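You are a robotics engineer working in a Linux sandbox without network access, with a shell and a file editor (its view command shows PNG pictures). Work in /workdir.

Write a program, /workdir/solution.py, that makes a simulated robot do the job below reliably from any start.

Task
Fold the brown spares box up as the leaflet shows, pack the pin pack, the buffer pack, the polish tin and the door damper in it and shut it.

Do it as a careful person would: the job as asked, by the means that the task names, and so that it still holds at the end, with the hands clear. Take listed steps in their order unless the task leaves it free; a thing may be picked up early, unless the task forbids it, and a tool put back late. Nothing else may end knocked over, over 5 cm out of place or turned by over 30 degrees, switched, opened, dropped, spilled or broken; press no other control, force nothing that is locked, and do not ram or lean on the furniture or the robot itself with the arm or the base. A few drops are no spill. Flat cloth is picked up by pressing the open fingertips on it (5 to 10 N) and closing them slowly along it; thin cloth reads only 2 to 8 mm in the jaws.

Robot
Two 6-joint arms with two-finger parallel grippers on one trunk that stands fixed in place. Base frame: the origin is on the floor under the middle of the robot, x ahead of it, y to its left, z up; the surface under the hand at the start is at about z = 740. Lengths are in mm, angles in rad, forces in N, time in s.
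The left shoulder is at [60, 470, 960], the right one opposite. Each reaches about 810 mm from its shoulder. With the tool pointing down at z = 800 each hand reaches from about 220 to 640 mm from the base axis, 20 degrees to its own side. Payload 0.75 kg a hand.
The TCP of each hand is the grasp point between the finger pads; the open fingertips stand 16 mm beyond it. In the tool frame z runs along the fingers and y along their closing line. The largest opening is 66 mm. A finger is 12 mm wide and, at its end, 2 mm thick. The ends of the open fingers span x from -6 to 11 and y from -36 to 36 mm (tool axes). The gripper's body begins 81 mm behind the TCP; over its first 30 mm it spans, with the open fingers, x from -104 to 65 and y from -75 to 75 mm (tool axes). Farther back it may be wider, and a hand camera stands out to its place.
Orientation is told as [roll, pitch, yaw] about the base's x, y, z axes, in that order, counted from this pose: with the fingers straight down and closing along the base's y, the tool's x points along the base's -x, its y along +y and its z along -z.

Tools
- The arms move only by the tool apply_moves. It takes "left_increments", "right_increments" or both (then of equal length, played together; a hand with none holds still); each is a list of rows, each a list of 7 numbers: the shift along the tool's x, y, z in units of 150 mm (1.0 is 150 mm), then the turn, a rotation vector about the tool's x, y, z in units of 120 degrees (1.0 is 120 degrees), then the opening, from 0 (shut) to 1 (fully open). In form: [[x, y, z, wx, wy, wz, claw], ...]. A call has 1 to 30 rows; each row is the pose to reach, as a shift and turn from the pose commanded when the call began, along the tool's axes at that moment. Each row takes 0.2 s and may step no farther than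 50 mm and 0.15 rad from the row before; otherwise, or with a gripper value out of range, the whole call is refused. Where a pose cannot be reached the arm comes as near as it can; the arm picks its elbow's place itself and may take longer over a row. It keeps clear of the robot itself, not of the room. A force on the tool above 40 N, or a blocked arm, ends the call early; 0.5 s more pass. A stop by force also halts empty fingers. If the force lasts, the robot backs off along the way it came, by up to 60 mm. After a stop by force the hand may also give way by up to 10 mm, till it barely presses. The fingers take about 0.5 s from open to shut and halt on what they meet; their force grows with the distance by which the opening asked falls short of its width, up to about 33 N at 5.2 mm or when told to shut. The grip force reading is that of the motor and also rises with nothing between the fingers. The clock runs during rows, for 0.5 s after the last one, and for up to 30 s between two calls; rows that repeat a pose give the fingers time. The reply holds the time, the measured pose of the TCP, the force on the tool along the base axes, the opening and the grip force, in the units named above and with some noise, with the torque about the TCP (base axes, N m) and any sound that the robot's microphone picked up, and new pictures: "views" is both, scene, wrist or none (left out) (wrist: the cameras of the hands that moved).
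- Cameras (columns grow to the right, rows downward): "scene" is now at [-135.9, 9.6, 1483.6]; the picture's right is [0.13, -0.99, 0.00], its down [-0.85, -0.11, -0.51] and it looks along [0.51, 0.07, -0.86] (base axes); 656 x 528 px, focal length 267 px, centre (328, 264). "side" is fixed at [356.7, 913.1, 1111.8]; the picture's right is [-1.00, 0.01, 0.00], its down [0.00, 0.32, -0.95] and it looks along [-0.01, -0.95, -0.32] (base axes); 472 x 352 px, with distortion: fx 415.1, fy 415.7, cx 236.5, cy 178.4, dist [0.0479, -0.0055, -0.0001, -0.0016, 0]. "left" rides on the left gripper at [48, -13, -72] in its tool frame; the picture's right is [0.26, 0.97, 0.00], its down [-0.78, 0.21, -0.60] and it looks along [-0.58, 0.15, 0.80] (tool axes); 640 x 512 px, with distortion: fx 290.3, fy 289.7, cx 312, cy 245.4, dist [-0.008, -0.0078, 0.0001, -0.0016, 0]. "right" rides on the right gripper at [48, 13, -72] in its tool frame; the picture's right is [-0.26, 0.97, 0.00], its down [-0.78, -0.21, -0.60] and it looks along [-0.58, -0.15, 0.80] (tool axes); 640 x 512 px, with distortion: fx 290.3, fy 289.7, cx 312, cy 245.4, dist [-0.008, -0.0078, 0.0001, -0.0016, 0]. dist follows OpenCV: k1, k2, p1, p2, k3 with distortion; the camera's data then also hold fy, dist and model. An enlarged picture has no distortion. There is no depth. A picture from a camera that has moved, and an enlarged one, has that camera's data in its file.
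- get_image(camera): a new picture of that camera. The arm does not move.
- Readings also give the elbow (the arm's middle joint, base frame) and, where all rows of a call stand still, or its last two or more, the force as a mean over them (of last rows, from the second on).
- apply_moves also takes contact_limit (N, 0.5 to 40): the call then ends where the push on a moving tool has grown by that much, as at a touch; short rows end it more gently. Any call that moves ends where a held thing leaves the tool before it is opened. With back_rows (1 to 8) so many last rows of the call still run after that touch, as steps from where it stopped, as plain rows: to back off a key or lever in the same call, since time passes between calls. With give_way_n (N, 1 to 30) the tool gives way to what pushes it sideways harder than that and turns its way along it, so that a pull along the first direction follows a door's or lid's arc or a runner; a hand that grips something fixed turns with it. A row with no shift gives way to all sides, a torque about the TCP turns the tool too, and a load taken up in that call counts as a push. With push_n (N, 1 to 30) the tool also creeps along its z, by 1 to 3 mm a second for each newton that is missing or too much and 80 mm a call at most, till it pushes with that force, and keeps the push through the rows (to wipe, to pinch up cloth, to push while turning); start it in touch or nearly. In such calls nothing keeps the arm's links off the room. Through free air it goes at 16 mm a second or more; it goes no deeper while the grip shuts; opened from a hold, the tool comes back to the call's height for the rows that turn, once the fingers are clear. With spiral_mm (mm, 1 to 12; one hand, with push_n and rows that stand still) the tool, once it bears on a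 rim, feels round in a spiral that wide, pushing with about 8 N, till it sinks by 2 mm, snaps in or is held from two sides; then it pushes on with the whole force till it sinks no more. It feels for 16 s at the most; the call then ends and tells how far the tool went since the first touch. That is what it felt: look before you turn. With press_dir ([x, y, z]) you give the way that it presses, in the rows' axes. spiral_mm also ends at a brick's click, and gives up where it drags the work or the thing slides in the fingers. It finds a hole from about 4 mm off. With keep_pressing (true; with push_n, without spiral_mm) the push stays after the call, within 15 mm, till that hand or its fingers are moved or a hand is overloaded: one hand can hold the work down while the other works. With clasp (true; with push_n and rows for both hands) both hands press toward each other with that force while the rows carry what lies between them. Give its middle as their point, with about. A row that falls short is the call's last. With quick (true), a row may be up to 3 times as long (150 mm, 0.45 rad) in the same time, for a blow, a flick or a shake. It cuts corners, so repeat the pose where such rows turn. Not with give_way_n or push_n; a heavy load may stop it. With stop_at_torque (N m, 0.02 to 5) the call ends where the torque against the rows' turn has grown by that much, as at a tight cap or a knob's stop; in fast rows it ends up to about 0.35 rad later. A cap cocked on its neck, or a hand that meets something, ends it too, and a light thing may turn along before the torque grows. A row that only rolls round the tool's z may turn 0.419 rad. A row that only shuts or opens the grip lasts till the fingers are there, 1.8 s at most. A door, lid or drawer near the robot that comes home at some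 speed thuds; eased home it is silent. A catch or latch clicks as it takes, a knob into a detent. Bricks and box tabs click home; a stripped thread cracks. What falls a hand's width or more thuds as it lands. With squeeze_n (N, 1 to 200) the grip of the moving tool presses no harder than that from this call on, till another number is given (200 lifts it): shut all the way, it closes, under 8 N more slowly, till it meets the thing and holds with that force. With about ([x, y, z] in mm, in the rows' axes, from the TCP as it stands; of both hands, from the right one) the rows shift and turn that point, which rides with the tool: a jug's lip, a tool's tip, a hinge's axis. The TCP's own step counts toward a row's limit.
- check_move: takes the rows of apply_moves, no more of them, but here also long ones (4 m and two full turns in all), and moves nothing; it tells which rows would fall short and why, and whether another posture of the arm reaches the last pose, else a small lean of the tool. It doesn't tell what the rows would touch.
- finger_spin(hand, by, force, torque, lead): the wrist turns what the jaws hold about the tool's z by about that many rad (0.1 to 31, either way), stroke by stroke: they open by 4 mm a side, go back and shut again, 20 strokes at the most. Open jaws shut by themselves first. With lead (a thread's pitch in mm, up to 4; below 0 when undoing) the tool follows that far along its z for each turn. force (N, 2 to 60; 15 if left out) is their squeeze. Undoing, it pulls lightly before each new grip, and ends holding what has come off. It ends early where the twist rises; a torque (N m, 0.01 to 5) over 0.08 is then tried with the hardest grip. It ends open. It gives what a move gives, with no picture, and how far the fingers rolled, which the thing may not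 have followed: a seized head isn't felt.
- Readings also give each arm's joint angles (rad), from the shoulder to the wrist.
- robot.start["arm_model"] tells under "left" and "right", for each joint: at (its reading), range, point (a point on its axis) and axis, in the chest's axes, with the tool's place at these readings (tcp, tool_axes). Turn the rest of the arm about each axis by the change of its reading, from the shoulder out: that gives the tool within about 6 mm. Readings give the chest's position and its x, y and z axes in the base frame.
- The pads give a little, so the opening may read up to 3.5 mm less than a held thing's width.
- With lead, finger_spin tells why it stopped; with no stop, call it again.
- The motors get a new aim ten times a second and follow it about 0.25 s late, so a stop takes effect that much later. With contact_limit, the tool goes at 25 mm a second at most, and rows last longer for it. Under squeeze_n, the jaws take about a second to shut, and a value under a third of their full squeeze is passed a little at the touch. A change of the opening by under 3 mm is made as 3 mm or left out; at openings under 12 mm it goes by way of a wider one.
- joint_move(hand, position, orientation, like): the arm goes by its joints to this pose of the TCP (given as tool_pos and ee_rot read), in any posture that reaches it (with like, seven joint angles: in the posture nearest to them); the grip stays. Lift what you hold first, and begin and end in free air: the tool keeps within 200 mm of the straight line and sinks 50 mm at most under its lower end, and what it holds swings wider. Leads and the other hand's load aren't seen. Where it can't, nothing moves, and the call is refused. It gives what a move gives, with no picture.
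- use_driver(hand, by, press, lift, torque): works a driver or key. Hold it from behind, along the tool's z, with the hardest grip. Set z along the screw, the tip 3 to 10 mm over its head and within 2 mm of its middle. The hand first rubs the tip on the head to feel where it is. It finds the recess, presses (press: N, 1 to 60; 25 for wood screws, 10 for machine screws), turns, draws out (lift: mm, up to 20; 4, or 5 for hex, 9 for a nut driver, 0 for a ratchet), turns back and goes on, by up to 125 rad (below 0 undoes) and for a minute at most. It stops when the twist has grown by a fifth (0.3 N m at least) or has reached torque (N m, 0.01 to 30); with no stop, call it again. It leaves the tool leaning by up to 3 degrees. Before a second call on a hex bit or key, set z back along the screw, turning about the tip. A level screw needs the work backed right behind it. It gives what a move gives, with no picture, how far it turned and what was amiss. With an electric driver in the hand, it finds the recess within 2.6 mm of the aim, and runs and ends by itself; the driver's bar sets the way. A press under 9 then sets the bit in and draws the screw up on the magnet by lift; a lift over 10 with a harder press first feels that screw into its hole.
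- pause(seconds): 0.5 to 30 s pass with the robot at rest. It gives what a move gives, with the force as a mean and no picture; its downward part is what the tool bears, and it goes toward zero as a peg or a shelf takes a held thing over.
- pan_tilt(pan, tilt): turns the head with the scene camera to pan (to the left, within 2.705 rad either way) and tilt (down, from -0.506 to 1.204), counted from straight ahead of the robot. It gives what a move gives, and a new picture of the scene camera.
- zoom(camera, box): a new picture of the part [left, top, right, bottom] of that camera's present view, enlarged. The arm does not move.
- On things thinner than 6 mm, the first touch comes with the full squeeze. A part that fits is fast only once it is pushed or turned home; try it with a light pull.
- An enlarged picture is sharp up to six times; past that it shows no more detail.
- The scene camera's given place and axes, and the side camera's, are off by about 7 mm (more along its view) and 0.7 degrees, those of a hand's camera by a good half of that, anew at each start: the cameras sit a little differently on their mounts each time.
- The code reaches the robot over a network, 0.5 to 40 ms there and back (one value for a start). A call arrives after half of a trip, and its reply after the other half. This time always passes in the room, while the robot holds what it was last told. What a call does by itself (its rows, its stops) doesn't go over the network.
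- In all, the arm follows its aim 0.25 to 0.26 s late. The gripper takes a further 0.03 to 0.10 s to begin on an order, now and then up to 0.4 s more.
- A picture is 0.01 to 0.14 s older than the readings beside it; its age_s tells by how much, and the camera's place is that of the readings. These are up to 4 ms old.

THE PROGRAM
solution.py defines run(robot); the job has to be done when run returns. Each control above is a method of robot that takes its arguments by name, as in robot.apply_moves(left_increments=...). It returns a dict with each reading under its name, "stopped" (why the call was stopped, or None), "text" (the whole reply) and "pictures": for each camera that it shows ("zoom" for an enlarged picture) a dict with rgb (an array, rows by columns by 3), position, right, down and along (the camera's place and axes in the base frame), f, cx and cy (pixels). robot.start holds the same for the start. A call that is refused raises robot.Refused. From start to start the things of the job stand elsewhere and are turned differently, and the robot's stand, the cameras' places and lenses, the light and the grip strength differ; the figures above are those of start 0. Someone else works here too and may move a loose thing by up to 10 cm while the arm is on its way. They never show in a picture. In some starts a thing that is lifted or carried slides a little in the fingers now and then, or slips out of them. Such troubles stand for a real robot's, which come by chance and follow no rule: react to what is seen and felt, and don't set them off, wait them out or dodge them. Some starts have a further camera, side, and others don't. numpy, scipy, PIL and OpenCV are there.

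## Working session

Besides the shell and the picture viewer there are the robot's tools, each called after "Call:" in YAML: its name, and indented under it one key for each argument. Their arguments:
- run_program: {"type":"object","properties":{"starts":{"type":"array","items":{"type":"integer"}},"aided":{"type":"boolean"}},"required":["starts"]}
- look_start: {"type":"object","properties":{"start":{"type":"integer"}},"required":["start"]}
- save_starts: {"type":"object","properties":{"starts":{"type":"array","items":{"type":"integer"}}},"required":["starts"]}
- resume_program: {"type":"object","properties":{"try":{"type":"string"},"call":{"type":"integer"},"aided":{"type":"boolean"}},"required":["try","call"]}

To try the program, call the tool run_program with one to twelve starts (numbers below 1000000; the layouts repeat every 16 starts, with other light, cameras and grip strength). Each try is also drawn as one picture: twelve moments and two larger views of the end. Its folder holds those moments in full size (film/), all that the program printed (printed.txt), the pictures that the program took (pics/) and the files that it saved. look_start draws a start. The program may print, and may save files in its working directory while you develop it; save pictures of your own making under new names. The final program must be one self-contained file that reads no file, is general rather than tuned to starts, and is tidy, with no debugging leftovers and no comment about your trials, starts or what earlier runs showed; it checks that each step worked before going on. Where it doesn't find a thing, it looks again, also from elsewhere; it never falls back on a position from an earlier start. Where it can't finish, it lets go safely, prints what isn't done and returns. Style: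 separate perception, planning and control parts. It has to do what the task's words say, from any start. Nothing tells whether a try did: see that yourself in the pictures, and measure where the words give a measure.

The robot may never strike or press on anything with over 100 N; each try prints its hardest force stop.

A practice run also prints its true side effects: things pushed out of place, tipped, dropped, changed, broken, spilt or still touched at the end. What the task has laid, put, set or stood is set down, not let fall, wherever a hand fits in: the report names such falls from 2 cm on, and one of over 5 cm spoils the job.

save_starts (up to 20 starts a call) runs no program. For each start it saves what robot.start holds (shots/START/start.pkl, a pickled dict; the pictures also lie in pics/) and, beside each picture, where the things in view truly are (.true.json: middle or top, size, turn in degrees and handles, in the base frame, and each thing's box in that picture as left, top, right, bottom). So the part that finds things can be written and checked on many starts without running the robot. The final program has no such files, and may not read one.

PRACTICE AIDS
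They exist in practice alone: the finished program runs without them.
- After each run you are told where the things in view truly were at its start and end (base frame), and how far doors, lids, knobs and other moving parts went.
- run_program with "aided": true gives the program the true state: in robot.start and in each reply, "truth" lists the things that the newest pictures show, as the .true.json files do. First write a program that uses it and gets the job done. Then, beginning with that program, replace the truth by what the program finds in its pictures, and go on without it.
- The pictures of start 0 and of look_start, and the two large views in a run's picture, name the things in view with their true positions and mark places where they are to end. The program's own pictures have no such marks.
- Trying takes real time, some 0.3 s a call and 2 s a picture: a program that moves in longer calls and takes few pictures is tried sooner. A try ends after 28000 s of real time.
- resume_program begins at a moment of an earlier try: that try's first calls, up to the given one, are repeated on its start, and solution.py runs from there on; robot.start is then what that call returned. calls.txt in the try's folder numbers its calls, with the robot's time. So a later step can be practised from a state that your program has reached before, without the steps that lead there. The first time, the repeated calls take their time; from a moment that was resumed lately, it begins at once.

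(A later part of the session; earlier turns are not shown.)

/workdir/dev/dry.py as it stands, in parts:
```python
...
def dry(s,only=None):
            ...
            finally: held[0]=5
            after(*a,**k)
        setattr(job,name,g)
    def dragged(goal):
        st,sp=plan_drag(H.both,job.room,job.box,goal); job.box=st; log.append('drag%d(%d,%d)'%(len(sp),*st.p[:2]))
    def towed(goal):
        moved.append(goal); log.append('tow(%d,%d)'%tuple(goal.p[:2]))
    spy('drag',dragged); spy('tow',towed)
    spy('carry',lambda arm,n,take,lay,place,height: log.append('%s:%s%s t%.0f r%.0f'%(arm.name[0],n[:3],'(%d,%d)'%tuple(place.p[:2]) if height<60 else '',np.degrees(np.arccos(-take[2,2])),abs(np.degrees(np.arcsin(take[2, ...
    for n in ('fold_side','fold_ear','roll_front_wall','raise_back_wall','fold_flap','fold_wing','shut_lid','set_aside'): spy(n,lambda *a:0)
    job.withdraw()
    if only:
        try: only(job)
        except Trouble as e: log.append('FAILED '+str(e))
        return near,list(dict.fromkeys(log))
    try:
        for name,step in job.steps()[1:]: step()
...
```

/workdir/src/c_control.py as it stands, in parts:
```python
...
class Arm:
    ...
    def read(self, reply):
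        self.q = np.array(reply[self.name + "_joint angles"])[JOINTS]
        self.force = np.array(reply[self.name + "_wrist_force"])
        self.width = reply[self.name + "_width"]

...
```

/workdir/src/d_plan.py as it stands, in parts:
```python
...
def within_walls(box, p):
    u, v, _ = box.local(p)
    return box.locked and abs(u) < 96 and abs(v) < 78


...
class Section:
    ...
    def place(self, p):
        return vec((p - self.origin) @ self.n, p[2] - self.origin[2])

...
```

```bash
cd /workdir; cat src/e_job.py
```

```text
# ---------------------------------------------------------------- the job

# The outer finger's way while it drags a panel up by its edge: d and z in panel lengths, and the share of its push.
LIFT = ((1, 0, 1), (0.95, 0.25, 0.9), (0.83, 0.5, 0.8), (0.62, 0.68, 0.6), (0.35, 0.8, 0.45))
# The inner finger's way while it sets the front wall upright, bends its top over and rolls the inner wall in:
# d, z, the lean, the opening and the push.
UPRIGHT = ((36, 80, 23, 50, (-3, 2)), (2, 94, 23, 60, (-4, 0)))
BEND = ((-16, 95, 23, 60, (-5, -2)), (-30, 87, 26, 58, (-4, -3)))
ROLL = ((-41, 73, 33, 54, (-2, -3)), (-45, 61, 22, 54, (-1, -6)), (-45, 50, 14, 52, (0, -8)),
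        (-41, 38, 9, 48, (2, -8)), (-35, 27, 5, 42, (4, -6)), (-28, 17, 2, 36, (4, -4)), (-24, 6, 0, 32, (4, 0)))
# The lid's angle, and v and z of the finger that keeps the flap in, while the flap passes the front wall.
TUCK = ((66, -63, 86), (70, -63, 77), (74, -63, 69), (78, -65, 62), (81, -69, 60))
FULL_GRIP, LIGHT_GRIP = 200, 10


class Job:
    """The steps of the job, and what is known of the table."""

    def __init__(self, robot):
        self.robot = robot
        self.hands = Hands(robot)
        self.left, self.right = self.hands.both
        self.sight = Sight(self.hands)
        self.box = self.room = None
        self.things, self.fallen = {}, set()

    def steps(self):
        return [("find the blank and the things", self.survey),
                ("fold the sides up", self.fold_sides),
                ("fold the ears in", self.fold_ears),
                ("roll the front wall in", self.fold_front),
                ("fold the back wall up", self.fold_back),
                ("pack the things", self.pack),
                ("fold the flap and the wings in", self.fold_lid),
                ("shut the lid", self.shut)]

    def persist(self, done, action, *changed, tries=3):
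        """Repeats an action until a new look shows that it has worked."""
        reason = "it did not work"
        for _ in range(tries):
            if done():
                return
            try:
                action()
            except Trouble as trouble:
                reason = str(trouble)
            self.look(*changed)
        if not done():
            raise Trouble(reason)

    def angle(self, name):
        return self.box.angles[name]

    # Moving about

    def travel(self, aims):
        floor = headroom(self.box) if self.box else lambda p: 0
        self.hands.move({arm: arm.route(*aim[:3], floor) for arm, aim in aims.items()}, step=45, swing=0.14)

    def withdraw(self):
        """Takes both hands out of the camera's way; one after the other, if they hinder each other."""
        hands = self.hands
        for arms in (hands.both, [self.right], [self.left], hands.both, [self.left], [self.right], hands.both):
            try:
                self.park(arms)
            except Trouble:
                continue
            if len(arms) == 2:
                return hands.resync()
        raise Trouble("the hands cannot be taken clear")

    def park(self, arms):
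        hands = self.hands
        hands.relax(*arms)
        holding = {arm: [Aim(w=min(OPEN, arm.width + 14))] for arm in arms if arm.claw < arm.width - 1.5}
        if holding:
            hands.move(holding, rest=2)
        if len(arms) == 1:
            hands.move({arm: [Aim(arm.aim.p + vec(0, 15 * arm.side, 15))] for arm in arms})
        hands.rise(*arms)
        self.travel({arm: Aim(vec(330, 470 * arm.side, TABLE + 260), DOWN) for arm in arms})

    def look(self, *changed):
        """Withdraws the hands and finds the box again; what lies in it has moved along."""
        self.withdraw()
        before, box = self.box, self.sight.follow(self.box, *changed)
        self.things |= {name: thing._replace(p=box.at(*before.local(thing.p)), yaw=thing.yaw + box.yaw - before.yaw)
                        for name, thing in self.things.items() if within_walls(before, thing.p)}
        self.box = box

    def view_from(self, arm, p, R, w=OPEN):
        self.travel({arm: Aim(p, R, w)})
        self.hands.move({arm: [Aim()]}, rest=1)
        return self.sight.from_hand(arm)

    def press(self, arm, point, R, force):
        """Holds the card down with the shut fingertips."""
        self.travel({arm: Aim(point + Z * 70, R, 0)})
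        self.sight.confirm(self.box)
        self.hands.move({arm: [Aim(point + Z * 12)]})
        self.touch_down({arm: point}, force)

    def touch_down(self, points, force):
        self.hands.settle(*points, within=2)
        self.hands.move({arm: [Aim(p), Aim(F=-4 * Z)] for arm, p in points.items()}, step=4, rest=2)
        for arm in points:
            self.hands.bear(arm, force)

    # Looking round

    def survey(self):
        self.withdraw()
        for pan, tilt in ((0, 0.95), (0, 0.95), (0.25, 1.05), (-0.25, 1.05)):
            try:
                return self.take_bearings(pan, tilt)
            except Trouble as trouble:
                reason = str(trouble)
                self.withdraw()
        raise Trouble(reason)

    def take_bearings(self, pan, tilt):
        """Uses the flat blank as a target that ties both arms and all cameras together."""
        sight = self.sight
        sight.turn_head(pan, tilt)
        before = sight.search(FLAT.placed(400, -60, 180))
        sight.register(before)
        views = []
        for arm in self.hands.both:
            for p, R in viewpoints(arm, before.at(0, 60)):
                self.travel({arm: Aim(p, R, OPEN)})
                self.hands.move({arm: [Aim()]}, rest=1)
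                reply = self.hands.take(self.robot.get_image(camera=arm.name))
                views.append((arm, arm.q, Picture(reply["pictures"][arm.name])))
            self.withdraw()
        sight.confirm(before)
        errors, blank = calibrate(views, before)
        sight.register(blank)
        for arm in self.hands.both:
            arm.errors = errors[arm.name]
            arm.rebase()
        self.box, self.room = blank, Room(sight.table(), blank)
        self.find(KINDS)

    def find(self, wanted=()):
        """Brings the things' places up to date, and searches with the hands for a wanted one that is hidden."""
        seen = find_things(self.sight.table(), self.room)
        if any(name not in seen for name in wanted):
            seen |= find_things(self.sight.close_up(self.box, ["base"], 70), self.room)
        for arm in self.hands.both:
            if all(name in seen for name in wanted):
                break
            for p, R in lookouts(arm, self.room):
                seen = find_things(self.view_from(arm, p, R), self.room) | seen
                if all(name in seen for name in wanted):
                    break
            self.withdraw()
        self.things |= seen
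        missing = [name for name in wanted if name not in seen]
        if missing:
            raise Trouble(f"the {missing[0]} is not to be seen")

    def others(self, name):
        return [thing for other, thing in self.things.items() if other != name]

    def packed(self, name):
        return self.box.locked and name not in self.fallen and lies_inside(self.box, self.things[name])

    def loose(self):
        """The things that are not in the box."""
        return {name: thing for name, thing in self.things.items() if not within_walls(self.box, thing.p)}

    # Moving the box and the things

    def bring(self, station):
        """Clears the way and brings the box to where the hands can do a step."""
        for _ in range(9):
            goal = station_goal(self.box, self.room, STATIONS[station])
            needed = needed_area(self.box, goal or self.box)
            if self.loose():
                self.find()
            in_the_way = [name for name, thing in self.loose().items()
                          if (needed & PLAN.cover([thing.footprint()])).any()]
            if not goal and not in_the_way:
                return self.box
            with suppress(Trouble):
                if in_the_way:
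                    self.set_aside(in_the_way[0], needed)
                elif self.box.locked:
                    self.tow(goal)
                else:
                    self.drag(goal)
            self.look()
        raise Trouble("the box could not be brought within reach")

    def drag(self, goal):
        """Slides the blank under the fingertips of both hands."""
        box, force = self.box, 9
        stage, spots = plan_drag(self.hands.both, self.room, box, goal)
        starts = {arm: box.at(*spot, CARD / 2) for arm, (spot, _) in spots.items()}
        self.travel({arm: Aim(starts[arm] + Z * 70, R, 0) for arm, (_, R) in spots.items()})
        self.sight.confirm(box)
        self.hands.move({arm: [Aim(p + Z * 12)] for arm, p in starts.items()})
        self.touch_down(starts, force)
        count = int(max(norm(stage.at(*spot) - box.at(*spot)) for spot, _ in spots.values()) / 8) + 2
        paths = {}
        for arm, (spot, _) in spots.items():
            way = [between(box, stage, share).at(*spot) - box.at(*spot) for share in np.linspace(0, 1, count)]
            paths[arm] = [Aim(arm.aim.p + shift, F=force * (0.55 * unit(step + 1e-6 * X) - Z))
                          for shift, step in zip(way, np.gradient(way, axis=0))]
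        self.hands.move(paths, step=10, rest=2)

    def tow(self, goal):
        """Slides the box by its front wall."""
        hands, arm, box = self.hands, self.left, self.box

        def axes(end, tilt):
            return frame(-Z - end.U * tan(tilt), -end.V)

        tilt = max(least_tilt(arm, [end.at(0, -78.2, z) for z in (32, 90)], lambda tilt: axes(end, tilt))
                   for end in (box, goal))
        self.travel({arm: Aim(box.at(0, -78.2, 90), axes(box, tilt), 30)})
        self.sight.confirm(box)
        hands.settle(arm, within=2)
        hands.move({arm: [Aim(box.at(0, -78.2, 34))]})
        hands.settle(arm, within=2)
        if not 4 < hands.grip(arm, FULL_GRIP) < 14:
            raise Trouble("the fingers missed the front wall")
        hands.move({arm: [Aim(goal.at(0, -78.2, 34), axes(goal, tilt))]}, step=14)
        hands.settle(arm, within=2)

    def set_aside(self, name, needed):
        thing, others = self.things[name], self.others(name)
        for arm in self.hands.both:
            plan = plan_carry(arm, self.room, thing, others,
                              list(places_aside(arm, self.room, thing, others, needed)), 60)
            if plan:
                return self.carry(arm, name, *plan)
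        raise Trouble(f"the {name} is out of reach")

    def carry(self, arm, name, take, lay, place):
        """Takes a thing that lies flat and sets it down at a place."""
        hands, thing = self.hands, self.things[name]
        opening = min(OPEN, thing.kind.width + 24)
        picture = self.view_from(arm, arm.within_reach(thing.p + Z * 80, take), take, opening)
        seen = find_again(picture, self.room, thing) or find_again(self.sight.zoom([thing.p]), self.room, thing)
        if not seen:
            self.withdraw()
            self.find([name])
            if norm(self.things[name].p - thing.p) < 10:
                self.recover(name, thing.p)
            raise Trouble(f"the {name} has moved")
        take = turn(Z, seen.yaw - thing.yaw) @ take
        depth = Z * (GRIP_HEIGHT + max(0, abs(take[2, 1]) * opening / 2 - 4))
        self.take_hold(arm, name, seen.p + depth + Z * CARD * within_walls(self.box, seen.p), take, thing.kind.width)
        try:
            self.convey(arm, thing.kind, place.p + depth, lay, depth[2])
        except Trouble:
            self.fallen.add(name)
            self.recover(name, arm.pose()[0])
            raise
        hands.move({arm: [Aim(w=min(OPEN, arm.width + 10))]}, rest=3)
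        self.things[name] = place
        self.fallen.discard(name)
        hands.rise(arm, height=TABLE + 85)

    def take_hold(self, arm, name, point, R, size):
        hands = self.hands
        hands.move({arm: [Aim(point + Z * 25, R)]})
        hands.settle(arm, within=1.5)
        hands.move({arm: [Aim(point)]}, step=10)
        hands.settle(arm, within=1.5)
        if abs(hands.grip(arm, LIGHT_GRIP) - size) > 9:
            raise Trouble(f"the fingers missed the {name}")

    def convey(self, arm, kind, goal, R, depth):
        """Carries what reaches so deep below the fingertips and rests it at the goal, or else wherever it is."""
        hands = self.hands
        try:
            hands.move({arm: carry_way(arm, self.box, kind, goal, R, depth)}, step=40, swing=0.14)
            hands.move({arm: [Aim(goal + Z * 8)]}, step=12)
            hands.settle(arm, within=1.5)
            hands.move({arm: [Aim(goal - Z * 1.5)]}, step=4, rest=1)
        except Trouble as trouble:
            if not isinstance(trouble, Slip):
                hands.move({arm: [Aim(vec(*arm.aim.p[:2], TABLE + depth))]}, step=8, contact_limit=12)
            raise

    def recover(self, name, near):
        """Finds a thing that has fallen near a point and, if it stands or leans, lays it flat on the table."""
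        for _ in range(4):
            self.look()
            tumbled = self.inspect(name, near)
            self.things[name] = tumbled.seen_from_above()
            if tumbled.flat:
                return
            with suppress(Trouble):
                self.lay_flat(name, tumbled)
            near = self.things[name].p
        raise Trouble(f"the {name} cannot be laid flat")

    def inspect(self, name, near):
        """How a thing lies, from the head and from several sides."""
        sight, kind, others = self.sight, KINDS[name], self.others(name)
        for reach in (80, 80, 400):
            guess, score = best_match(sight.table(), self.room, kind, near, (reach, reach), others)
            spot = vec(*(guess.p if score > 0.45 else near)[:2], TABLE + 25)
            arm = self.left if spot[1] > -60 else self.right
            pictures = [sight.zoom([spot - 70, spot + 70]),
                        *(self.view_from(arm, p, R) for p, R in closer_views(arm, self.room, spot))]
            self.withdraw()
            tumbled = fit_tumbled(pictures, self.room, self.box, kind, spot, others)
            if tumbled:
                return tumbled
        raise Trouble(f"the {name} is not to be seen")

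    def lay_flat(self, name, tumbled):
        """Takes a thing that stands or leans to a free place; if it stays standing there, a finger tips it over."""
        hands, room, heights = self.hands, self.room, tumbled.body()[:, 2]
        arm = self.left if tumbled.p[1] > -60 else self.right
        place = next(places_aside(arm, room, self.things[name], self.others(name), footprint(self.box)), None)
        if not place:
            raise Trouble(f"there is no room for the {name}")
        take, size = tumbled_grasp(arm, self.box, tumbled)
        point, lay = tumbled.p - Z * 5, tool_for(place, 0)
        self.travel({arm: Aim(vec(*point[:2], TABLE + 110), take, min(OPEN, size + 26))})
        self.take_hold(arm, name, point, take, size)
< truncated lines 329-444 >
... "front" else hands.both[::-1]
        (_, at), (tilt, grip) = self.ear_aims(arm, side), self.ear_aims(holder, side)
        e = 22 + 24 * tan(tilt + 20) if end == "front" else 30
        angle = self.angle(f"{side} {end} ear")
        outside = polar(59, min(angle, 0))[1] - 20
        self.travel({arm: at(outside, -34, 4, 100), holder: grip(17, e, 44, 100)})
        self.sight.confirm(self.box)
        hands.move({holder: [grip(17, e, 44, 27)]})
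        hands.settle(holder)
        if hands.grip(holder, FULL_GRIP, grip(0, e, 0, 27)) < 0.8:
            raise Trouble("the fingers missed the side wall")
        hands.move({arm: [at(outside, -34, 4)]})
        hands.settle(arm, within=2)
        hands.move({arm: [at(-20, -34, 4), at(10, -36, 30), at(27, -22, 50), at(33, 0, 54), at(31, 28, 44)]}, step=6)
        d = (26 if end == "front" else 18) - 6 * (angle > 35)
        hands.move({arm: [at(d + 3, 30, d + 6), at(d, 30, d + 2)]}, step=3, rest=3)
        hands.wait(4)
        hands.move({arm: [at(28, 28, 36), at(30, 27, 42, 100)]}, step=10)
        hands.move({holder: [grip(12, e, 24, 27), grip(12, e - 6, 24, 100)]})

    def fold_front(self):
        hinges = {"front wall": 95, "wall top": 100}, {"wall top": 100, "inner wall": 110}
        self.persist(lambda: self.angle("front wall") > 24, self.raise_front_wall, *hinges, tries=4)
        self.persist(lambda: self.box.locked, self.roll_front_wall, *hinges, tries=4)

    def hold_base(self):
        """Presses the base down with the right hand; tells the section across the front wall's hinge."""
        box = self.bring("walls")
        point = box.at(0, 52, CARD / 2)
        self.press(self.right, point, stance(self.right, [point], -box.V, 42), 18)
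        return Section(box.at(0, -81.5), -box.V, Y)

    def raise_front_wall(self):
        hands, arm, holder, cut = self.hands, self.left, self.right, self.hold_base()
        self.raise_panel(arm, holder, cut, self.angle("front wall"), 107, 12, (14, 10))
        hands.move({arm: [cut.aim(8, 91, 12, push=(-4, 0))]}, step=5, rest=5)
        hands.move({arm: [cut.aim(100, 85, 12)], holder: self.lean_on(holder, ZERO)})

    def roll_front_wall(self):
        hands, arm, cut, clicks = self.hands, self.left, self.hold_base(), self.hands.clicks
        rolled = self.angle("wall top") + self.angle("inner wall")
        if rolled > 50 and self.angle("front wall") + rolled > 130:
            self.straddle_front_wall(cut)
        else:
            self.bend_wall_top(cut)
        try:
            self.roll_inner_wall(cut)
            self.ease_tabs_in(cut)
        finally:
            hands.relax(arm)
            hands.move({arm: [Aim(w=OPEN)]}, rest=2)
            hands.move({arm: [Aim(arm.aim.p + Z * 10)]}, squeeze_n=FULL_GRIP)
        hands.rise(arm)
        self.seat_tabs(clicks)

    def bend_wall_top(self, cut):
        """Pushes the inner wall's edge until the front wall meets the ears and its top bends over them."""
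        hands, arm = self.hands, self.left
        d, z = cut.place(self.box.on("inner wall", 0, -188.5))
        self.travel({arm: cut.aim(d + 22, 125, 23, 30, finger=-1)})
        hands.move({arm: [cut.aim(d + 22, z - 24, 23, 30, finger=-1)]})
        hands.settle(arm, within=2)
        hands.move({arm: [cut.aim(d - 10, z - 12, 23, 40, (-2, 2), -1),
                          *(cut.aim(*aim, finger=-1) for aim in UPRIGHT)]}, step=6)
        hands.move({arm: [cut.aim(*aim, finger=-1) for aim in BEND]}, step=4)

    def straddle_front_wall(self, cut):
        """Sets a wall that is partly rolled upright with the outer finger, with the inner one above it."""
        hands, arm = self.hands, self.left
        first = min(self.angle("front wall"), 85) - 15
        self.travel({arm: cut.aim(polar(46, first)[0] + 8, 110, 45, 54)})
        hands.move({arm: [cut.aim(*polar(46, first) + (8, 0), 45, 54)]})
        hands.settle(arm, within=2)
        hands.move({arm: [cut.aim(*polar(43, angle) + 1, 45, 50, (-3, 1)) for angle in np.linspace(first, 85, 4)]},
                   step=4)

    def roll_inner_wall(self, cut):
        """Rolls the inner wall over the ears and pinches it to the front wall."""
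        hands, arm = self.hands, self.left
        for aim in ROLL:
            hands.move({arm: [cut.aim(*aim, finger=-1)]}, step=4, rest=1)
            if norm(arm.force) > 32:
                raise Trouble("the inner wall sticks")
        hands.settle(arm)
        for squeeze, pull in ((15, 0), (22, 0), (FULL_GRIP, 0), (FULL_GRIP, 8), (FULL_GRIP, 14)):
            hands.move({arm: [cut.aim(-4, 6, 0, 0, (pull, 0))]}, rest=6, squeeze_n=squeeze)
            if arm.width < 11:
                return
        raise Trouble("the inner wall does not close")

    def ease_tabs_in(self, cut):
        """The pinch takes the tabs past their slots; it is let off by degrees, so that they drop in on the way back."""
        clicks = self.hands.clicks
        for squeeze in (10, 7, 5, 3):
            self.hands.move({self.left: [cut.aim(-3, 5, 0, 0, (0, -8))]}, rest=6, squeeze_n=squeeze)
            if self.hands.clicks > clicks:
                return

    def seat_tabs(self, clicks):
        """Presses on the front wall until its tabs are home in their slots; their click tells that they hold."""
        hands, arm, box = self.hands, self.left, self.box
        point = box.at(0, -77, 54)
        self.travel({arm: Aim(point + Z * 45, stance(arm, [point, point + Z * 45], box.V, 5), 0)})
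        hands.move({arm: [Aim(point + Z * 10)]})
        self.touch_down({arm: point}, 16)
        if hands.clicks == clicks:
            hands.bear(arm, 24)
        if hands.clicks > clicks:
            self.box = box.folded(LOCKED)

    def fold_back(self):
        self.persist(lambda: self.angle("back wall") > 14, self.raise_back_wall, {"back wall": 90, "lid": 60})

    def raise_back_wall(self):
        hands, arm, holder, length = self.hands, self.right, self.left, 246.4
        box = self.bring("walls")
        point = box.at(30, -5, CARD / 2)
        self.press(holder, point, stance(holder, [point, point + Z * 70], box.V, 20, cross(box.V, Z)), 20)
        cut = Section(box.at(-30, 81.6), box.V, Y)
        self.travel({arm: cut.aim(length + 5, 110, 12)})
        hands.move({arm: [cut.aim(length + 5, 12, 12)]})
        found = self.catch_edge(arm, holder, cut, length, 12, 13) + (51, 0)
        hands.move({arm: [cut.aim(*(found + polar(length - 51, a)), 12, push=polar(2, a + 90) - polar(13, a))
                          for a in (0, 5, 10, 16, 22, 27, 31)]}, step=6)
        self.ease_off(arm, holder)
        hands.move({arm: [cut.aim(length + 15, 90, 12), cut.aim(length + 15, 8, 40)]})
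        self.swing_up(cut, length, 198, 103, rest=2)

    def swing_up(self, cut, length, radius, top, rest):
        """Gets the outer finger under the lid's raised edge, swings the lid up and lets it back."""
        hands, arm = self.hands, self.right
        hands.settle(arm, within=2)
        hands.move({arm: [cut.aim(length - 10, 4, 40),
                          *(cut.aim(*(polar(length, a) - polar(length - radius + more, 47)), 40)
                            for a, more in ((11, 7), (20, 5), (33, 3), (47, 0)))]}, step=10)
        hands.move({arm: [cut.aim(*polar(radius, a), lean) for a, lean in ((58, 35), (70, 30), (85, 22), (top, 21))]},
                   step=12, rest=rest)
        hands.move({arm: [cut.aim(*polar(radius + more, a), lean) for more, a, lean in
                          ((13, 80, 22), (11, 65, 30), (8, 50, 35), (18, 38, 40), (290 - radius, 35, 40))]})

    # Packing

    def pack(self):
        self.find(KINDS)
        reason = "it did not work"
        for _ in range(3 * len(KINDS)):
            waiting = [name for name in KINDS if not self.packed(name)]
            if not waiting:
                return
            try:
                self.pack_one(min(waiting, key=self.turn_of))
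            except Trouble as trouble:
                reason = str(trouble)
            self.look()
            self.find(KINDS)
        raise Trouble(reason)

    def turn_of(self, name):
        """First what lies amiss in the box, then what the right hand has to take; the back row before the front."""
        return name in self.loose(), self.left_takes(name), -KINDS[name].place[1]

    def left_takes(self, name):
        thing = self.things[name]
        return thing.p[1] > -20 or next(grasps(self.right, self.room, thing, []), None) is None

    def pack_one(self, name):
        arm = self.left if self.left_takes(name) else self.right
        box = self.bring(arm.name + " packs")
        thing, others = self.things[name], self.others(name)
        plan = plan_carry(arm, self.room, thing, others, places_inside(box, thing, others), 24 if arm.side > 0 else 48)
        if plan:
            self.carry(arm, name, *plan)
        else:
            self.set_aside(name, needed_area(box, box))

    # The lid

    def fold_lid(self):
        lying = {"back wall": 60, "lid": 40}
        self.persist(lambda: self.angle("flap") > 38, self.fold_flap, lying, {"flap": 120})
        for side in ("far", "near"):
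            name = side + " wing"
            self.persist(lambda: self.angle(name) > 86, lambda: self.fold_wing(side), lying, {name: 135})

    def hold_lid(self, u, v, toward, least):
        """Presses the lid flat on the table with the left hand."""
        box, arm = self.box, self.left
        point, start = box.at(u, v, CARD / 2), box.on("lid", u, v, 25)
        toward = level(point - arm.shoulder) if toward is None else toward
        R = stance(arm, [point, start + Z * 30], toward, least, -np.sign(u) * toward)
        self.travel({arm: Aim(vec(*start[:2], max(start[2] + 20, TABLE + 110)), R, 0)})
        self.sight.confirm(box)
        self.hands.move({arm: [Aim(start)]})
        self.hands.settle(arm, within=2)
        way = [box.folded({name: self.angle(name) * share for name in ("back wall", "lid")}).on("lid", u, v)
               for share in (1, 0.8, 0.6, 0.4, 0.2)]
        self.hands.move({arm: [*(Aim(p) for p in way if p[2] > point[2] + 9), Aim(point + Z * 9)]}, step=8)
        self.touch_down({arm: point}, 18)
        self.box = box.folded({"back wall": 0, "lid": 0})

    def fold_flap(self):
        """The flap is creased less than the rest: its spring against the front wall keeps the lid shut."""
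        box = self.bring("flap")
        self.hold_lid(45, 200, None, 27)
        self.crease("flap", Section(box.at(-45, 285.4), box.V, Y), 42.6, 102, 0, leans=(8, 20))

    def fold_wing(self, side):
        box, s = self.bring(side + " wing"), SIGN[side]
        self.hold_lid(-42 * s, 202, *((-Y, 32) if side == "near" else (None, 27)))
        self.crease(side + " wing", Section(box.at(92.3 * s, 225), box.U * s, X), 42.7, 157, 6)

    def is_shut(self):
        return self.angle("back wall") > 82 and self.angle("back wall") + self.angle("lid") > 175

    def shut(self):
        self.persist(self.is_shut, self.shut_lid, {"back wall": 92, "lid": 100}, {"flap": 100})

    def shut_lid(self):
        box, holder = self.bring("lid"), self.left
        self.press(holder, box.at(0, -79, 54), stance(holder, [box.at(0, -79, 54)], box.V, 35, -box.V), 15)
        cut = Section(box.at(0, 81.6, CARD / 2), box.V, Y)
        if self.angle("back wall") + self.angle("lid") < 30:
            self.raise_lid(cut)
        self.close_lid(cut)
        self.box = box.folded({"back wall": 89, "lid": 92, "flap": 86, "near back ear": 90, "far back ear": 90})

    def raise_lid(self, cut):
        """Lifts the lid a little by its flap, so that a finger gets under it, and swings it up."""
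        hands, arm, length = self.hands, self.right, 203.8
        self.travel({arm: cut.aim(length + 30, 110, 15, 50, finger=0)})
        hands.move({arm: [cut.aim(length + 7, 30, 15, 50, finger=0)]})
        hands.settle(arm, within=2)
        if hands.grip(arm, FULL_GRIP) < 0.8:
            raise Trouble("the fingers missed the flap")
        hands.move({arm: [cut.aim(length - 1, 56, 6, 0), cut.aim(length - 13, 86, -3, 0)]}, step=8)
        hands.move({arm: [Aim(w=50)]}, rest=2)
        hands.move({arm: [cut.aim(length - 13, 130, 5, finger=0), cut.aim(length + 35, 90, 25),
                          cut.aim(length + 30, 8, 40)]})
        self.swing_up(cut, length, 158, 102, rest=8)

    def close_lid(self, cut):
        """The right hand spans the lid's hinge and bends the lid down, while the left one tucks the flap in."""
        hands, box, arm, helper = self.hands, self.box, self.right, self.left

        def on_lid(back, lid, along, off, w=0):
            return cut.aim(*(polar(51, back) + polar(along, back + lid) + polar(off, back + lid - 90)), 45, w, finger=-1)

        def astride(lid, push):
            return cut.aim(1.4, 41, 99 - lid, push=push)

        def on_flap(flap):
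            return Aim(box.folded({"back wall": 90, "lid": 60, "flap": flap}).on("flap", 0, 318.4, -3.3))

        self.travel({arm: on_lid(20, 0, 190, 3.5)})
        hands.move({arm: [on_lid(30, 5, 130, 15)]})
        hands.move({arm: [on_lid(back, 10, along, 3.5) for back, along in ((45, 110), (70, 75), (90, 66))]}, step=10)
        hands.move({arm: [on_lid(90, 25, 64, 3, OPEN), on_lid(90, 45, 61, 2, OPEN), astride(55, (-2, -2))]}, step=6)
        hands.relax(helper)
        hands.move({helper: [Aim(box.at(0, -110, 70)), Aim(box.at(0, -110, 115))]}, step=12)
        hands.move({arm: [astride(60, (-3, -3))]}, step=6)
        hands.settle(helper)
        hands.move({helper: [on_flap(flap) for flap in (45, 65, 85)]}, step=5)
        hands.move({helper: [on_flap(103)._replace(F=box.V * 3)], arm: [astride(60, (-7, -3))]}, step=5, rest=1)
        for lid, v, z in TUCK:
            hands.move({arm: [astride(lid, (-7, -3))], helper: [Aim(box.at(0, v, z))]}, step=4)
        hands.move({helper: [Aim(box.at(0, -95, 68), F=ZERO)], arm: [astride(83, (-3, -5))]}, step=8)
        hands.move({helper: [Aim(box.at(0, -95, 100)), Aim(box.at(0, -55, 95))], arm: [astride(88, (-3, -6))]}, step=8)
        hands.move({helper: [Aim(box.at(0, -55, 62))], arm: [astride(91, (-3, -3))]}, step=6)
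        self.touch_down({helper: box.at(0, -55, 54)}, 10)
        hands.wait(8)
        hands.relax(arm)
        hands.move({arm: [cut.aim(10, 50, 8), cut.aim(10, 80, 8)]}, step=6)
        hands.relax(helper)
        hands.move({helper: [Aim(helper.aim.p + Z * 25)]}, step=4)
        hands.wait(5)


def run(robot):
    job = Job(robot)
    steps = job.steps()
    for number, (_, step) in enumerate(steps):
        try:
            step()
        except (Trouble, robot.Refused) as trouble:
            print(f"Stopped: {trouble}. Not done: {', '.join(name for name, _ in steps[number:])}.")
            try:
                job.withdraw()
            except (Trouble, robot.Refused):
                print("The hands could not be taken clear.")
            return
    print("The box is folded, packed and shut.")
```

```bash
cd /workdir; sed -n 318,450p src/e_job.py
```

```text
    def lay_flat(self, name, tumbled):
        """Takes a thing that stands or leans to a free place; if it stays standing there, a finger tips it over."""
        hands, room, heights = self.hands, self.room, tumbled.body()[:, 2]
        arm = self.left if tumbled.p[1] > -60 else self.right
        place = next(places_aside(arm, room, self.things[name], self.others(name), footprint(self.box)), None)
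        if not place:
            raise Trouble(f"there is no room for the {name}")
        take, size = tumbled_grasp(arm, self.box, tumbled)
        point, lay = tumbled.p - Z * 5, tool_for(place, 0)
        self.travel({arm: Aim(vec(*point[:2], TABLE + 110), take, min(OPEN, size + 26))})
        self.take_hold(arm, name, point, take, size)
        depth = max(point[2] - heights.min(), GRIP_HEIGHT)
        try:
            self.convey(arm, tumbled.kind, place.p + Z * depth, lay, depth)
        finally:
            self.things[name] = place._replace(p=vec(*arm.pose()[0][:2], TABLE))
        hands.move({arm: [Aim(w=OPEN)]}, rest=3)
        if size == tumbled.kind.height:
            side = max(lay[:, 1], -lay[:, 1], key=lambda side: room.to_rim[PLAN.index(place.p + side * 70)])
            top = place.p + Z * max(0.75 * np.ptp(heights), 27)
            hands.move({arm: [Aim(top), Aim(top + side * 55)]}, step=8)

    # Folding

    def lean_on(self, holder, push):
        """The holding hand's push, with a level part that takes up that of the other hand."""
        return [Aim(F=Z * holder.aim.F[2] + push)]

    def catch_edge(self, arm, holder, cut, length, lean, push):
        """Sets the outer finger on the table and presses it against a panel's edge; tells where it finds them."""
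        hands = self.hands
        hands.settle(arm)
        hands.move({arm: [cut.aim(length + 5, -1.5, lean), Aim(F=-3 * Z)]}, step=4, rest=2)
        hands.bear(arm, 5, tries=2)
        z = cut.outer_finger(arm)[1]
        hands.move({arm: [cut.aim(length, z, lean, push=(0, -5)), cut.aim(length, z, lean, push=(-push, -4))],
                    holder: self.lean_on(holder, cut.n * push * 0.6)}, step=3, rest=2)
        return vec(cut.outer_finger(arm)[0] - length, z)

    def ease_off(self, arm, holder):
        self.hands.move({arm: [Aim(F=ZERO)], holder: self.lean_on(holder, ZERO)})
        arm.rebase()

    def raise_panel(self, arm, holder, cut, angle, length, lean, pushes):
        """Drags a panel up by its edge; a flat one is first bent a little, so that the finger gets under it."""
        hands = self.hands
        self.travel({arm: cut.aim(length + 5, 110, lean)})
        if angle > 16:
            # From the head, a panel that is raised by a little can look like one that is raised by much.
            hands.move({arm: [cut.aim(*(polar(length, 18) + (10, -13)), lean)]})
            hands.settle(arm, within=2)
            hands.move({arm: [cut.aim(*(polar(length, a) - (3, 13)), lean, push=(-4, 1))
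                              for a in (18, 31, 44, 57, 70)]}, step=4)
            return
        hands.move({arm: [cut.aim(length + 5, 12, lean)]})
        found = self.catch_edge(arm, holder, cut, length, lean, pushes[0])
        hands.move({arm: [cut.aim(*(found + polar(length, a)), lean, push=(-pushes[0], up))
                          for a, up in ((0, 1), (8, 2), (16, 1), (24, 0), (31, -1))]}, step=3)
        self.ease_off(arm, holder)
        hands.move({arm: [Aim(arm.aim.p + Z * 8), cut.aim(length + 9, length * 0.65, lean),
                          cut.aim(length + 5, 12, lean)]}, step=10)
        found = self.catch_edge(arm, holder, cut, length, lean, pushes[1])
        hands.move({arm: [cut.aim(*(found + vec(d, z) * length), lean, push=(-pushes[1] * share, 0))
                          for d, z, share in LIFT]}, step=3 + length / 80)

    def crease(self, name, cut, length, top, seconds, leans=(6, 6)):
        """Folds a panel past upright with the right hand, so that it stays about upright when it springs back."""
        hands, arm, holder = self.hands, self.right, self.left
        radius, force = length - 8, 7.8

        def arc(angle, w, push=0.0):
            return cut.aim(*polar(radius, angle), np.interp(angle, (80, 125), leans), w, polar(push, angle + 90))

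        cut.slanted(arm, length - 25, leans[0])
        self.raise_panel(arm, holder, cut, self.angle(name), length, leans[0], (16, 16))
        hands.move({arm: [arc(90, OPEN, force), arc(min(top, 112), 50, force)],
                    holder: self.lean_on(holder, cut.n * force * 0.6)}, step=5)
        last = 0
        for _ in range(8):
            now = np.degrees(np.arctan2(*cut.outer_finger(arm)[::-1])) % 360 + 1
            if now > top - 3 or norm(arm.force) > 27:
                break
            force, last = min(force + min(4, (top - now) / 4) * (now < last + 8), 22), now
            hands.move({arm: [arc(min(top, now + 17), 32, force)],
                        holder: self.lean_on(holder, cut.n * min(12, 0.7 * polar(force, now)[1]))}, step=5, rest=2)
        if seconds:
            hands.wait(seconds)
        hands.move({arm: [arc(angle, 32) for angle in (150, 125, 100, 80, 60) if angle < top],
                    holder: self.lean_on(holder, ZERO)}, step=6)
        hands.rise(arm)

    def fold_sides(self):
        """The sides must stand upright by themselves, or their ears stand too high for the front wall."""
        for side in ("far", "near"):
            self.persist(lambda: self.angle(side + " side") > 85.5, lambda: self.fold_side(side),
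                         {side + " side": 120}, {side + " front ear": 20}, {side + " back ear": 20}, tries=5)

    def fold_side(self, side):
        box, s = self.bring(side + " side"), SIGN[side]
        point = box.at(-38 * s, -18, CARD / 2)
        toward = -Y if side == "near" else level(point - self.left.shoulder)
        self.press(self.left, point, stance(self.left, [point, point + Z * 70], toward, 38), 18)
        top = (149 if side == "near" else 145) + 6 * (self.angle(side + " side") > 70)
        self.crease(side + " side", Section(box.at(96.5 * s, 0), box.U * s, X), 51, top, 6)

    def fold_ears(self):
        for side, (end, least) in product(("near", "far"), (("back", 72), ("front", 58))):
            name = f"{side} {end} ear"
            self.persist(lambda: self.angle(name) > least, lambda: self.fold_ear(side, end), {name: 125})

    def ear_aims(self, arm, side):
        """Aims at this hand's end of a side wall: d of the inner finger from the wall, e along the wall."""
        box = self.box
        corner = box.at(96.5 * SIGN[side], -78.2 * arm.side)
        inward, along = -box.U * SIGN[side], box.V * arm.side

        def axes(tilt):
            return frame(along * tan(tilt) - Z, -inward * np.sign(inward @ X) * arm.side)

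        tilt = least_tilt(arm, [corner + inward * 15 + along * e + Z * z for e, z in ((40, 30), (30, 100))], axes, 22)
        return tilt, lambda d, e, w, z=30: Aim(corner + inward * (d - w / 2) + along * e + Z * z, axes(tilt), w)

    def fold_ear(self, side, end):
        """One hand grips the side wall; the other sweeps the ear round and pinches it towards the wall."""
        hands = self.hands
        self.bring(side + " ears")
        arm, holder = hands.both if end == "front" else hands.both[::-1]
        (_, at), (tilt, grip) = self.ear_aims(arm, side), self.ear_aims(holder, side)
        e = 22 + 24 * tan(tilt + 20) if end == "front" else 30
        angle = self.angle(f"{side} {end} ear")
        outside = polar(59, min(angle, 0))[1] - 20
        self.travel({arm: at(outside, -34, 4, 100), holder: grip(17, e, 44, 100)})
        self.sight.confirm(self.box)
```

```bash
cd /workdir; cat src/d_plan.py
```

```text
# ---------------------------------------------------------------- planning

# How far above a thing's underside the fingertips take it.
GRIP_HEIGHT = 7.5
# The robot's own plate, and the outermost points of a hand in its axes, counted from the fingertips.
PLATE_EDGE, PLATE_TOP = 178, 845
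HAND = np.array([(x, y * s, z - back) for s in (1, -1) for back in (0, 45) for x, y, z in
                 ((-106, 30, -112), (63, 25, -97), (25, 75, -97), (-25, 75, -97))], float)

# Where the base is to lie for a step: its y, its best, least and greatest x, how far the table must reach in
# towards the robot from its middle, and how far out a hand needs room beside which v.
Station = namedtuple("Station", "y best least most support room v")
STATIONS = {"far side": Station(-65, 350, 320, 378, 58, 187, 0),
            "near side": Station(-65, 402, 393, 470, 162, 0, 0),
            "near ears": Station(-65, 398, 385, 470, 58, 0, 0),
            "far ears": Station(-65, 388, 330, 412, 58, 190, 0),
            "walls": Station(-65, 390, 330, 425, 58, 0, 0),
            "left packs": Station(40, 365, 335, 385, 58, 0, 0),
            "right packs": Station(-65, 390, 335, 430, 58, 0, 0),
            "flap": Station(125, 385, 368, 400, 58, 0, 0),
            "far wing": Station(125, 385, 335, 400, 58, 174, 225),
            "near wing": Station(125, 385, 368, 460, 150, 0, 0),
            "lid": Station(45, 385, 340, 400, 58, 0, 0)}


def workable(arm, room, p, R, reach=REACH):
    """Whether the arm reaches a pose, with its hand clear of the robot's plate and of what stands on the table."""
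    hull = p + HAND @ R.T
    if not arm.reaches(p, R, reach) or np.any((hull[:, 0] < PLATE_EDGE) & (hull[:, 2] < PLATE_TOP)):
        return False
    if room and room.to_standing[PLAN.index(hull - np.outer(hull[:, 2] - TABLE, X / 4))].min() < 6:
        return False
    q = arm.posture(p, R)
    return bool(np.all((q > arm.chain.limits[0] + 0.15) & (q < arm.chain.limits[1] - 0.06)))


def least_tilt(arm, points, axes, least=0):
    """The least tilt at which the tool, turned as axes(tilt) tells, reaches all the points."""
    for tilt in range(least, 50):
        if all(arm.reaches(p, axes(tilt)) for p in points):
            return tilt
    raise Trouble(f"the {arm.name} hand does not reach the card")


def stance(arm, points, toward, least, across=None):
    """Axes for pressing on the points with fingers that point down and, as far as need be, in a direction."""
    outward = max((p - arm.shoulder for p in points), key=norm)
    for share, tilt in product((0, 0.2, 0.4, 0.7, 1), range(least, 46)):
        heading = level(toward * (1 - share) + level(outward) * share)
        R = frame(heading * tan(tilt) - Z, cross(Z, heading) if across is None else across)
        if all(arm.reaches(p, R) for p in points):
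            return R
    raise Trouble(f"the {arm.name} hand does not reach the card")


def headroom(box):
    """For each place of the fingertips, the height at which the hand clears the box."""
    points = box.edges()[0]

    def floor(p):
        apart = np.linalg.norm(points[:, :2] - p[:2], axis=1)
        return np.max(points[:, 2] + np.interp(apart, (55, 130, 180), (22, -60, -300)))

    return floor


def viewpoints(arm, target):
    """Poses from which a hand's camera sees the target at many turns and tilts of the wrist."""
    ahead = level(target - arm.shoulder)
    sight, camera = unit(vec(-0.5, 0.15 * arm.side, 0.85)), vec(48, -13 * arm.side, -72) - TIP
    for roll, tilt, lean, distance in ((-130, 35, 0, 240), (-90, 10, -15, 240), (-60, 30, 25, 300),
                                       (-20, -10, -20, 230), (20, -10, 20, 330), (60, 30, -25, 300),
                                       (90, 10, 15, 240), (130, 35, 0, 240)):
        R = turn(cross(ahead, Z), tilt) @ turn(ahead, lean) @ turn(Z, roll) @ frame(-Z, cross(Z, ahead))
        p = np.clip(target - R @ (sight * distance + camera), (270, -900, TABLE + 110), (430, 900, 1200))
        inward = level(vec(330, 235 * arm.side, 0) - p)
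        for shift in range(0, 400, 10):
            if workable(arm, None, p + inward * shift, R, 575):
                yield p + inward * shift, R
                break


def lookouts(arm, room):
    """Poses from which a hand's camera searches its half of the table."""
    for y, roll in product((330, 130), (60, 150, -120)):
        p, R = vec(345, y * arm.side, TABLE + 200), turn(Z, roll * -arm.side) @ DOWN
        if workable(arm, room, p, R):
            yield p, R


def station_goal(box, room, station):
    """Where to bring the box for a step, or None if it lies well."""
    model = box.placed(0, station.y, 180)
    points = [*model.edges()[0][::3], *(model.at(-station.room, station.v + v) for v in range(-100, 101, 20))]
    most = min(station.most, *(room.depth(y) - x - 6 for x, y, _ in points))
    least = min(most - 6, max(station.least, room.edge + station.support))
    if least - 4 < box.p[0] < most + 4 and abs(box.p[1] - station.y) < 16 and abs(wrap(box.yaw - 180)) < 3.5:
        return None
    return box.placed(min(max(station.best, least + 4), most - 3), station.y, 180)


def between(box, goal, share):
    return box.placed(*(box.p + (goal.p - box.p) * share)[:2], box.yaw + wrap(goal.yaw - box.yaw) * share)


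def footprint(*boxes):
    return PLAN.cover([box.corners(name) for box in boxes for name in PANELS])


def needed_area(box, goal):
    """The cells that the box sweeps on its way to the goal, and those that the fingers need round it there."""
    swept = footprint(*[between(box, goal, share) for share in np.linspace(0, 1, 12)])
    return (PLAN.distance(swept & ~footprint(box)) < 12) | (PLAN.distance(footprint(goal)) < 28)


def drag_spots(arm, room, box, goal):
    """Where this hand can press on the flat parts of the blank to drag it, the best first."""
    for v, u in sorted(product((-155, -110, -30) if arm.side > 0 else (175, 250, 107), (0, -65, 65)),
                       key=lambda spot: abs(spot[1])):
        points = [end.at(u, v, CARD / 2) for end in (box, goal)]
        farthest = max(points, key=lambda p: norm(p - arm.shoulder))
        for toward in (level(farthest - arm.shoulder), -Y * arm.side):
            try:
                R = stance(arm, [*points, *(p + 60 * Z for p in points)], toward, 5)
            except Trouble:
                continue
            if all(p[0] > room.edge + 12 and workable(arm, room, p, R) and arm.posture(p, R)[4] > 0.25 for p in points):
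                yield (u, v), R


def plan_drag(arms, room, box, goal):
    """As much of the way as can be done in one go, with each hand's spot and axes."""
    most = min(1, 25 / max(abs(wrap(goal.yaw - box.yaw)), 1))
    for needed, share in product((2, 1), (most, most / 2, most / 4)):
        stage = between(box, goal, share)
        spots = {arm: spot for arm in arms if (spot := next(drag_spots(arm, room, box, stage), None))}
        if len(spots) >= needed:
            return stage, spots
    raise Trouble("the blank is out of reach")


def gap(one, other):
    """The distance between two convex shapes on the table, below 0 where they overlap."""
    directions = np.array([polar(1, angle) for angle in range(0, 360, 5)]).T
    return np.max((one[:, :2] @ directions).min(0) - (other[:, :2] @ directions).max(0))


def tool_for(thing, pitch, roll=0):
    """Axes for holding a thing across its width."""
    return turn(Z, thing.yaw) @ turn(Y, pitch) @ turn(X, roll) @ DOWN


def grip_point(thing):
    return thing.p + Z * GRIP_HEIGHT


def askew(thing, other):
    return 0 if thing.round else abs(wrap(2 * (other.yaw - thing.yaw))) / 2


def grasps(arm, room, thing, others):
    """The ways to take a thing, the best first: its heading in the hand, the pitch and the roll."""
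    def cost(option):
        held, pitch, roll = option
        fingers = Thing(thing.kind._replace(length=0), thing.p, held.yaw).shape(22, thing.kind.width + 46)
        crowding = sum(max(0, 4 - gap(fingers, other.footprint())) for other in others)
        awkward = abs(wrap(held.yaw - np.degrees(np.arctan2(*(thing.p - arm.shoulder)[1::-1]))))
        return abs(pitch) + 2.5 * abs(roll) + 2 * askew(thing, held) + 3 * crowding + awkward / 60

    turned = [held for by in range(0, 360, 15) if askew(thing, held := thing._replace(yaw=thing.yaw + by)) < 31]
    for held, pitch, roll in sorted(product(turned, range(-36, 37, 6), [0] if thing.round else range(-30, 31, 6)),
                                    key=cost):
        if workable(arm, room, grip_point(thing), tool_for(held, pitch, roll), 592):
            yield held, pitch, roll


def plan_carry(arm, room, thing, others, places, steepest):
    """The tool's axes for taking a thing and for setting it at one of the places, and that place; or None."""
    for held, pitch, roll in grasps(arm, room, thing, others):
        if max(abs(pitch), 2 * abs(roll), 2 * askew(thing, held)) > steepest + 1:
            continue
        take = tool_for(held, pitch, roll)
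        for place in places:
            turns = [place._replace(yaw=place.yaw + by) for by in (0, 180)]
            for laid in sorted(turns, key=lambda option: abs(wrap(option.yaw - held.yaw))):
                if all(workable(arm, room, grip_point(laid) + Z * up, tool_for(laid, pitch), 592) for up in (0, 75)):
                    return take, tool_for(laid, pitch), laid
    return None


def places_aside(arm, room, thing, others, needed):
    """Free places on the table, away from the work, where this hand easily takes the thing again."""
    apart = np.hypot(PLAN.x - arm.shoulder[0], PLAN.y - arm.shoulder[1])
    crowd = np.minimum(PLAN.distance(PLAN.cover([other.footprint() for other in others])), 70)
    good = ((room.to_rim > 45) & (room.to_standing > 90) & (PLAN.distance(needed) > 45) & (crowd > 48)
            & (PLAN.x > 295) & (apart < 560) & ((PLAN.y > 215) if arm.side > 0 else (PLAN.y < -500)))
    cost = np.linalg.norm(PLAN.points - thing.p, axis=2) - 6 * crowd
    for p in PLAN.points[good][np.argsort(cost[good])][:200:40]:
        yield Thing(thing.kind, p, np.degrees(np.arctan2(*(p - arm.shoulder)[1::-1])))


def carry_way(arm, box, kind, goal, R, depth):
    """Aims that take what reaches so deep below the fingertips to above the goal, no higher than need be."""
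    over_box, low = headroom(box), 34 + depth

    def floor(p):
        return max(over_box(p) - GRIP_HEIGHT + depth, TABLE + low)

    def raised(p):
        return vec(*p[:2], floor(p))

    lifted = copy(arm)
    lifted.aim = arm.aim._replace(p=arm.within_reach(raised(arm.aim.p), arm.aim.R))
    lift = [Aim(p) for p in np.linspace(arm.aim.p, lifted.aim.p, 4)[1:]]
    u, v, _ = box.local(goal)
    if not (within_walls(box, goal) and box.local(arm.aim.p)[1] < -110):
        return lift + lifted.route(raised(goal), R, floor=floor)
    # Straight over the front wall and down behind it, so that it passes over nothing that is packed.
    behind = min(v, kind.length / 2 - 60)
    return [*lift, *lifted.route(raised(box.at(u, -135)), R, floor=floor), Aim(raised(box.at(u, behind))),
            Aim(box.at(u, min(v, behind + 15), low)), Aim(box.at(u, v, low))]


def closer_views(arm, room, near):
    """Poses from which a hand's camera sees what lies near a point from several sides."""
    for shift in (-70, 0, 70):
        point = near + Z * 100 + cross(Z, level(near - arm.shoulder)) * shift
        R = stance(arm, [point], level(near - arm.shoulder), 0)
        if workable(arm, room, point, R, 592):
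            yield point, R


def tumbled_grasp(arm, box, tumbled):
    """The tool's axes for taking a thing from above, and its size across them; the thinner way, if there is room."""
    kind, p, R = tumbled
    points = box.edges()[0]
    walls = points[points[:, 2] > max(p[2] - 10, TABLE + 20)]

    def cost(option):
        axis, size = option
        fingers = np.array([p + axis * (size / 2 + 10) * side for side in (1, -1)])
        apart = np.linalg.norm((walls[:, None] - fingers)[..., :2], axis=2).min(initial=16)
        return 80 * abs(axis[2]) + 2 * (16 - apart) + size / 4

    across = level(cross(Z, R[:, 2]) + 1e-6 * X) if kind.length == kind.width else R[:, 1]
    axis, size = min((R[:, 2], kind.height), (across, kind.width), key=cost)
    ahead = level(p - arm.shoulder)
    return stance(arm, [p, p + Z * 75], ahead, 0, level(axis) * np.copysign(1, axis @ cross(Z, ahead))), size


def within_walls(box, p):
    u, v, _ = box.local(p)
    return box.locked and abs(u) < 96 and abs(v) < 78


def lies_inside(box, thing):
    """Whether a thing lies in the box, clear of where the wings and the flap come down."""
    u, v, _ = np.array([box.local(p) for p in thing.shape(thing.kind.length, thing.kind.width)]).T
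    return np.abs(u).max() < 84 and v.min() > -67 and v.max() < 78


def places_inside(box, thing, others):
    """The thing's own place in the box or, if another thing is in the way, the nearest free ones."""
    u0, v0, heading = thing.kind.place
    options = [(u0, v0, heading), *product(range(-42, 43, 14), range(-34, 43, 15), (0, 90))]
    places = [Thing(thing.kind, box.at(u, v, CARD), box.yaw + 90 + by)
              for u, v, by in sorted(options, key=lambda option: np.hypot(option[0] - u0, option[1] - v0))]
    return [place for place in places if lies_inside(box, place)
            and all(gap(place.footprint(), other.footprint()) > 2 for other in others)][:1]


class Section:
    """The upright plane across a hinge, in which d runs outward from the hinge and z up from the table."""

    def __init__(self, origin, outward, closing):
        self.origin, self.n = origin, outward
        self.outer = np.sign(outward @ closing)
        self.slant = ZERO

    def axes(self, lean):
        return frame(self.slant - Z - self.n * tan(lean), self.n * self.outer)

    def slanted(self, arm, d, lean):
        """Slants the tool along the hinge: a little to leave the other hand room, and as far as it takes to reach d."""
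        along = cross(Z, self.n)
        along *= np.sign(along @ (self.origin - arm.shoulder))
        self.slant = along * tan(least_tilt(arm, [self.origin + self.n * d],
                                            lambda tilt: frame(along * tan(tilt) - Z - self.n * tan(lean),
                                                               self.n * self.outer), 8))
        return self

    def aim(self, d, z, lean, w=OPEN, push=(0, 0), finger=1):
        """Puts the outer finger (1), the inner one (-1) or the point between them (0) at d and z."""
        R = self.axes(lean)
        p = self.origin + self.n * d + Z * z - R[:, 1] * self.outer * finger * w / 2
        return Aim(p, R, w, self.n * push[0] + Z * push[1])

    def place(self, p):
        return vec((p - self.origin) @ self.n, p[2] - self.origin[2])

    def outer_finger(self, arm):
        p, R = arm.pose()
        return self.place(p + R[:, 1] * self.outer * arm.width / 2)
```

```bash
cd /workdir; python3 - <<'E'
s=open('dev/dry.py').read()
s=s.replace("lambda arm,n,take,lay,place,height: log.append('%s:%s%s t%.0f r%.0f'%(arm.name[0],n[:3],'(%d,%d)'%tuple(place.p[:2]) if height<60 else '',","lambda arm,n,take,lay,place: log.append('%s:%s%s t%.0f r%.0f'%(arm.name[0],n[:3],'(%d,%d)'%tuple(place.p[:2]) if not within_walls(job.box,place.p) else '',")
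open('dev/dry.py','w').write(s)
E
nproc; for s in 0 1 9 12; do timeout 500 python3 dev/dry.py $s > /tmp/dry$s.txt 2>&1 & done; wait; cat /tmp/dry{0,1,9,12}.txt | cut -c1-600
```

```text
2
0 [350] drag2(360,-61); drag2(350,-65); drag2(404,-65); tow(365,40); l:pol t0 r0; l:doo t0 r0; l:pin t0 r0; l:buf t0 r0; tow(385,125); tow(385,45) | withdraw=12@park:1362 sidefar=-29@crease:1673 sidenear=-21@crease:1673 flap=0@crease:1673 wingfar=-14@crease:1681 wingnear=-14@crease:1681
1 [374] l:pin(298,272) t0 r0; l:doo(374,216) t0 r0; drag2(373,-100); drag2(350,-65); drag2(404,-65); tow(365,40); l:pol t6 r0; l:doo t0 r0; l:pin t0 r0; l:buf t0 r0; tow(385,125); tow(385,45) | withdraw=12@park:1362 sidefar=-28@crease:1673 sidenear=-21@crease:1673 flap=0@crease:1673 wingfar=-14@crease:1681 wingnear=-14@crease:1681
9 [378] l:pol(298,216) t0 r0; l:pin(394,216) t0 r0; l:buf(502,216) t0 r0; drag2(350,-65); drag2(404,-65); tow(365,40); l:pol t0 r0; l:doo t12 r0; l:pin t0 r0; l:buf t0 r0; tow(385,125); tow(385,45) | withdraw=12@park:1362 sidefar=-28@crease:1673 sidenear=-21@crease:1673 flap=0@crease:1673 wingfar=-14@crease:1681 wingnear=-14@crease:1681
12 [396] l:pin(406,216) t0 r0; l:doo(302,248) t0 r0; drag2(330,-77); drag2(334,-65); drag2(402,-65); drag2(331,-65); tow(365,40); l:pol t0 r0; l:doo t0 r0; l:pin t0 r0; l:buf t24 r0; tow(385,125); tow(347,125); tow(385,45) | withdraw=12@park:1362 sidefar=-28@crease:1673 sidenear=-21@crease:1673 flap=0@crease:1673 wingfar=-14@crease:1681 wingnear=-14@crease:1681
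```

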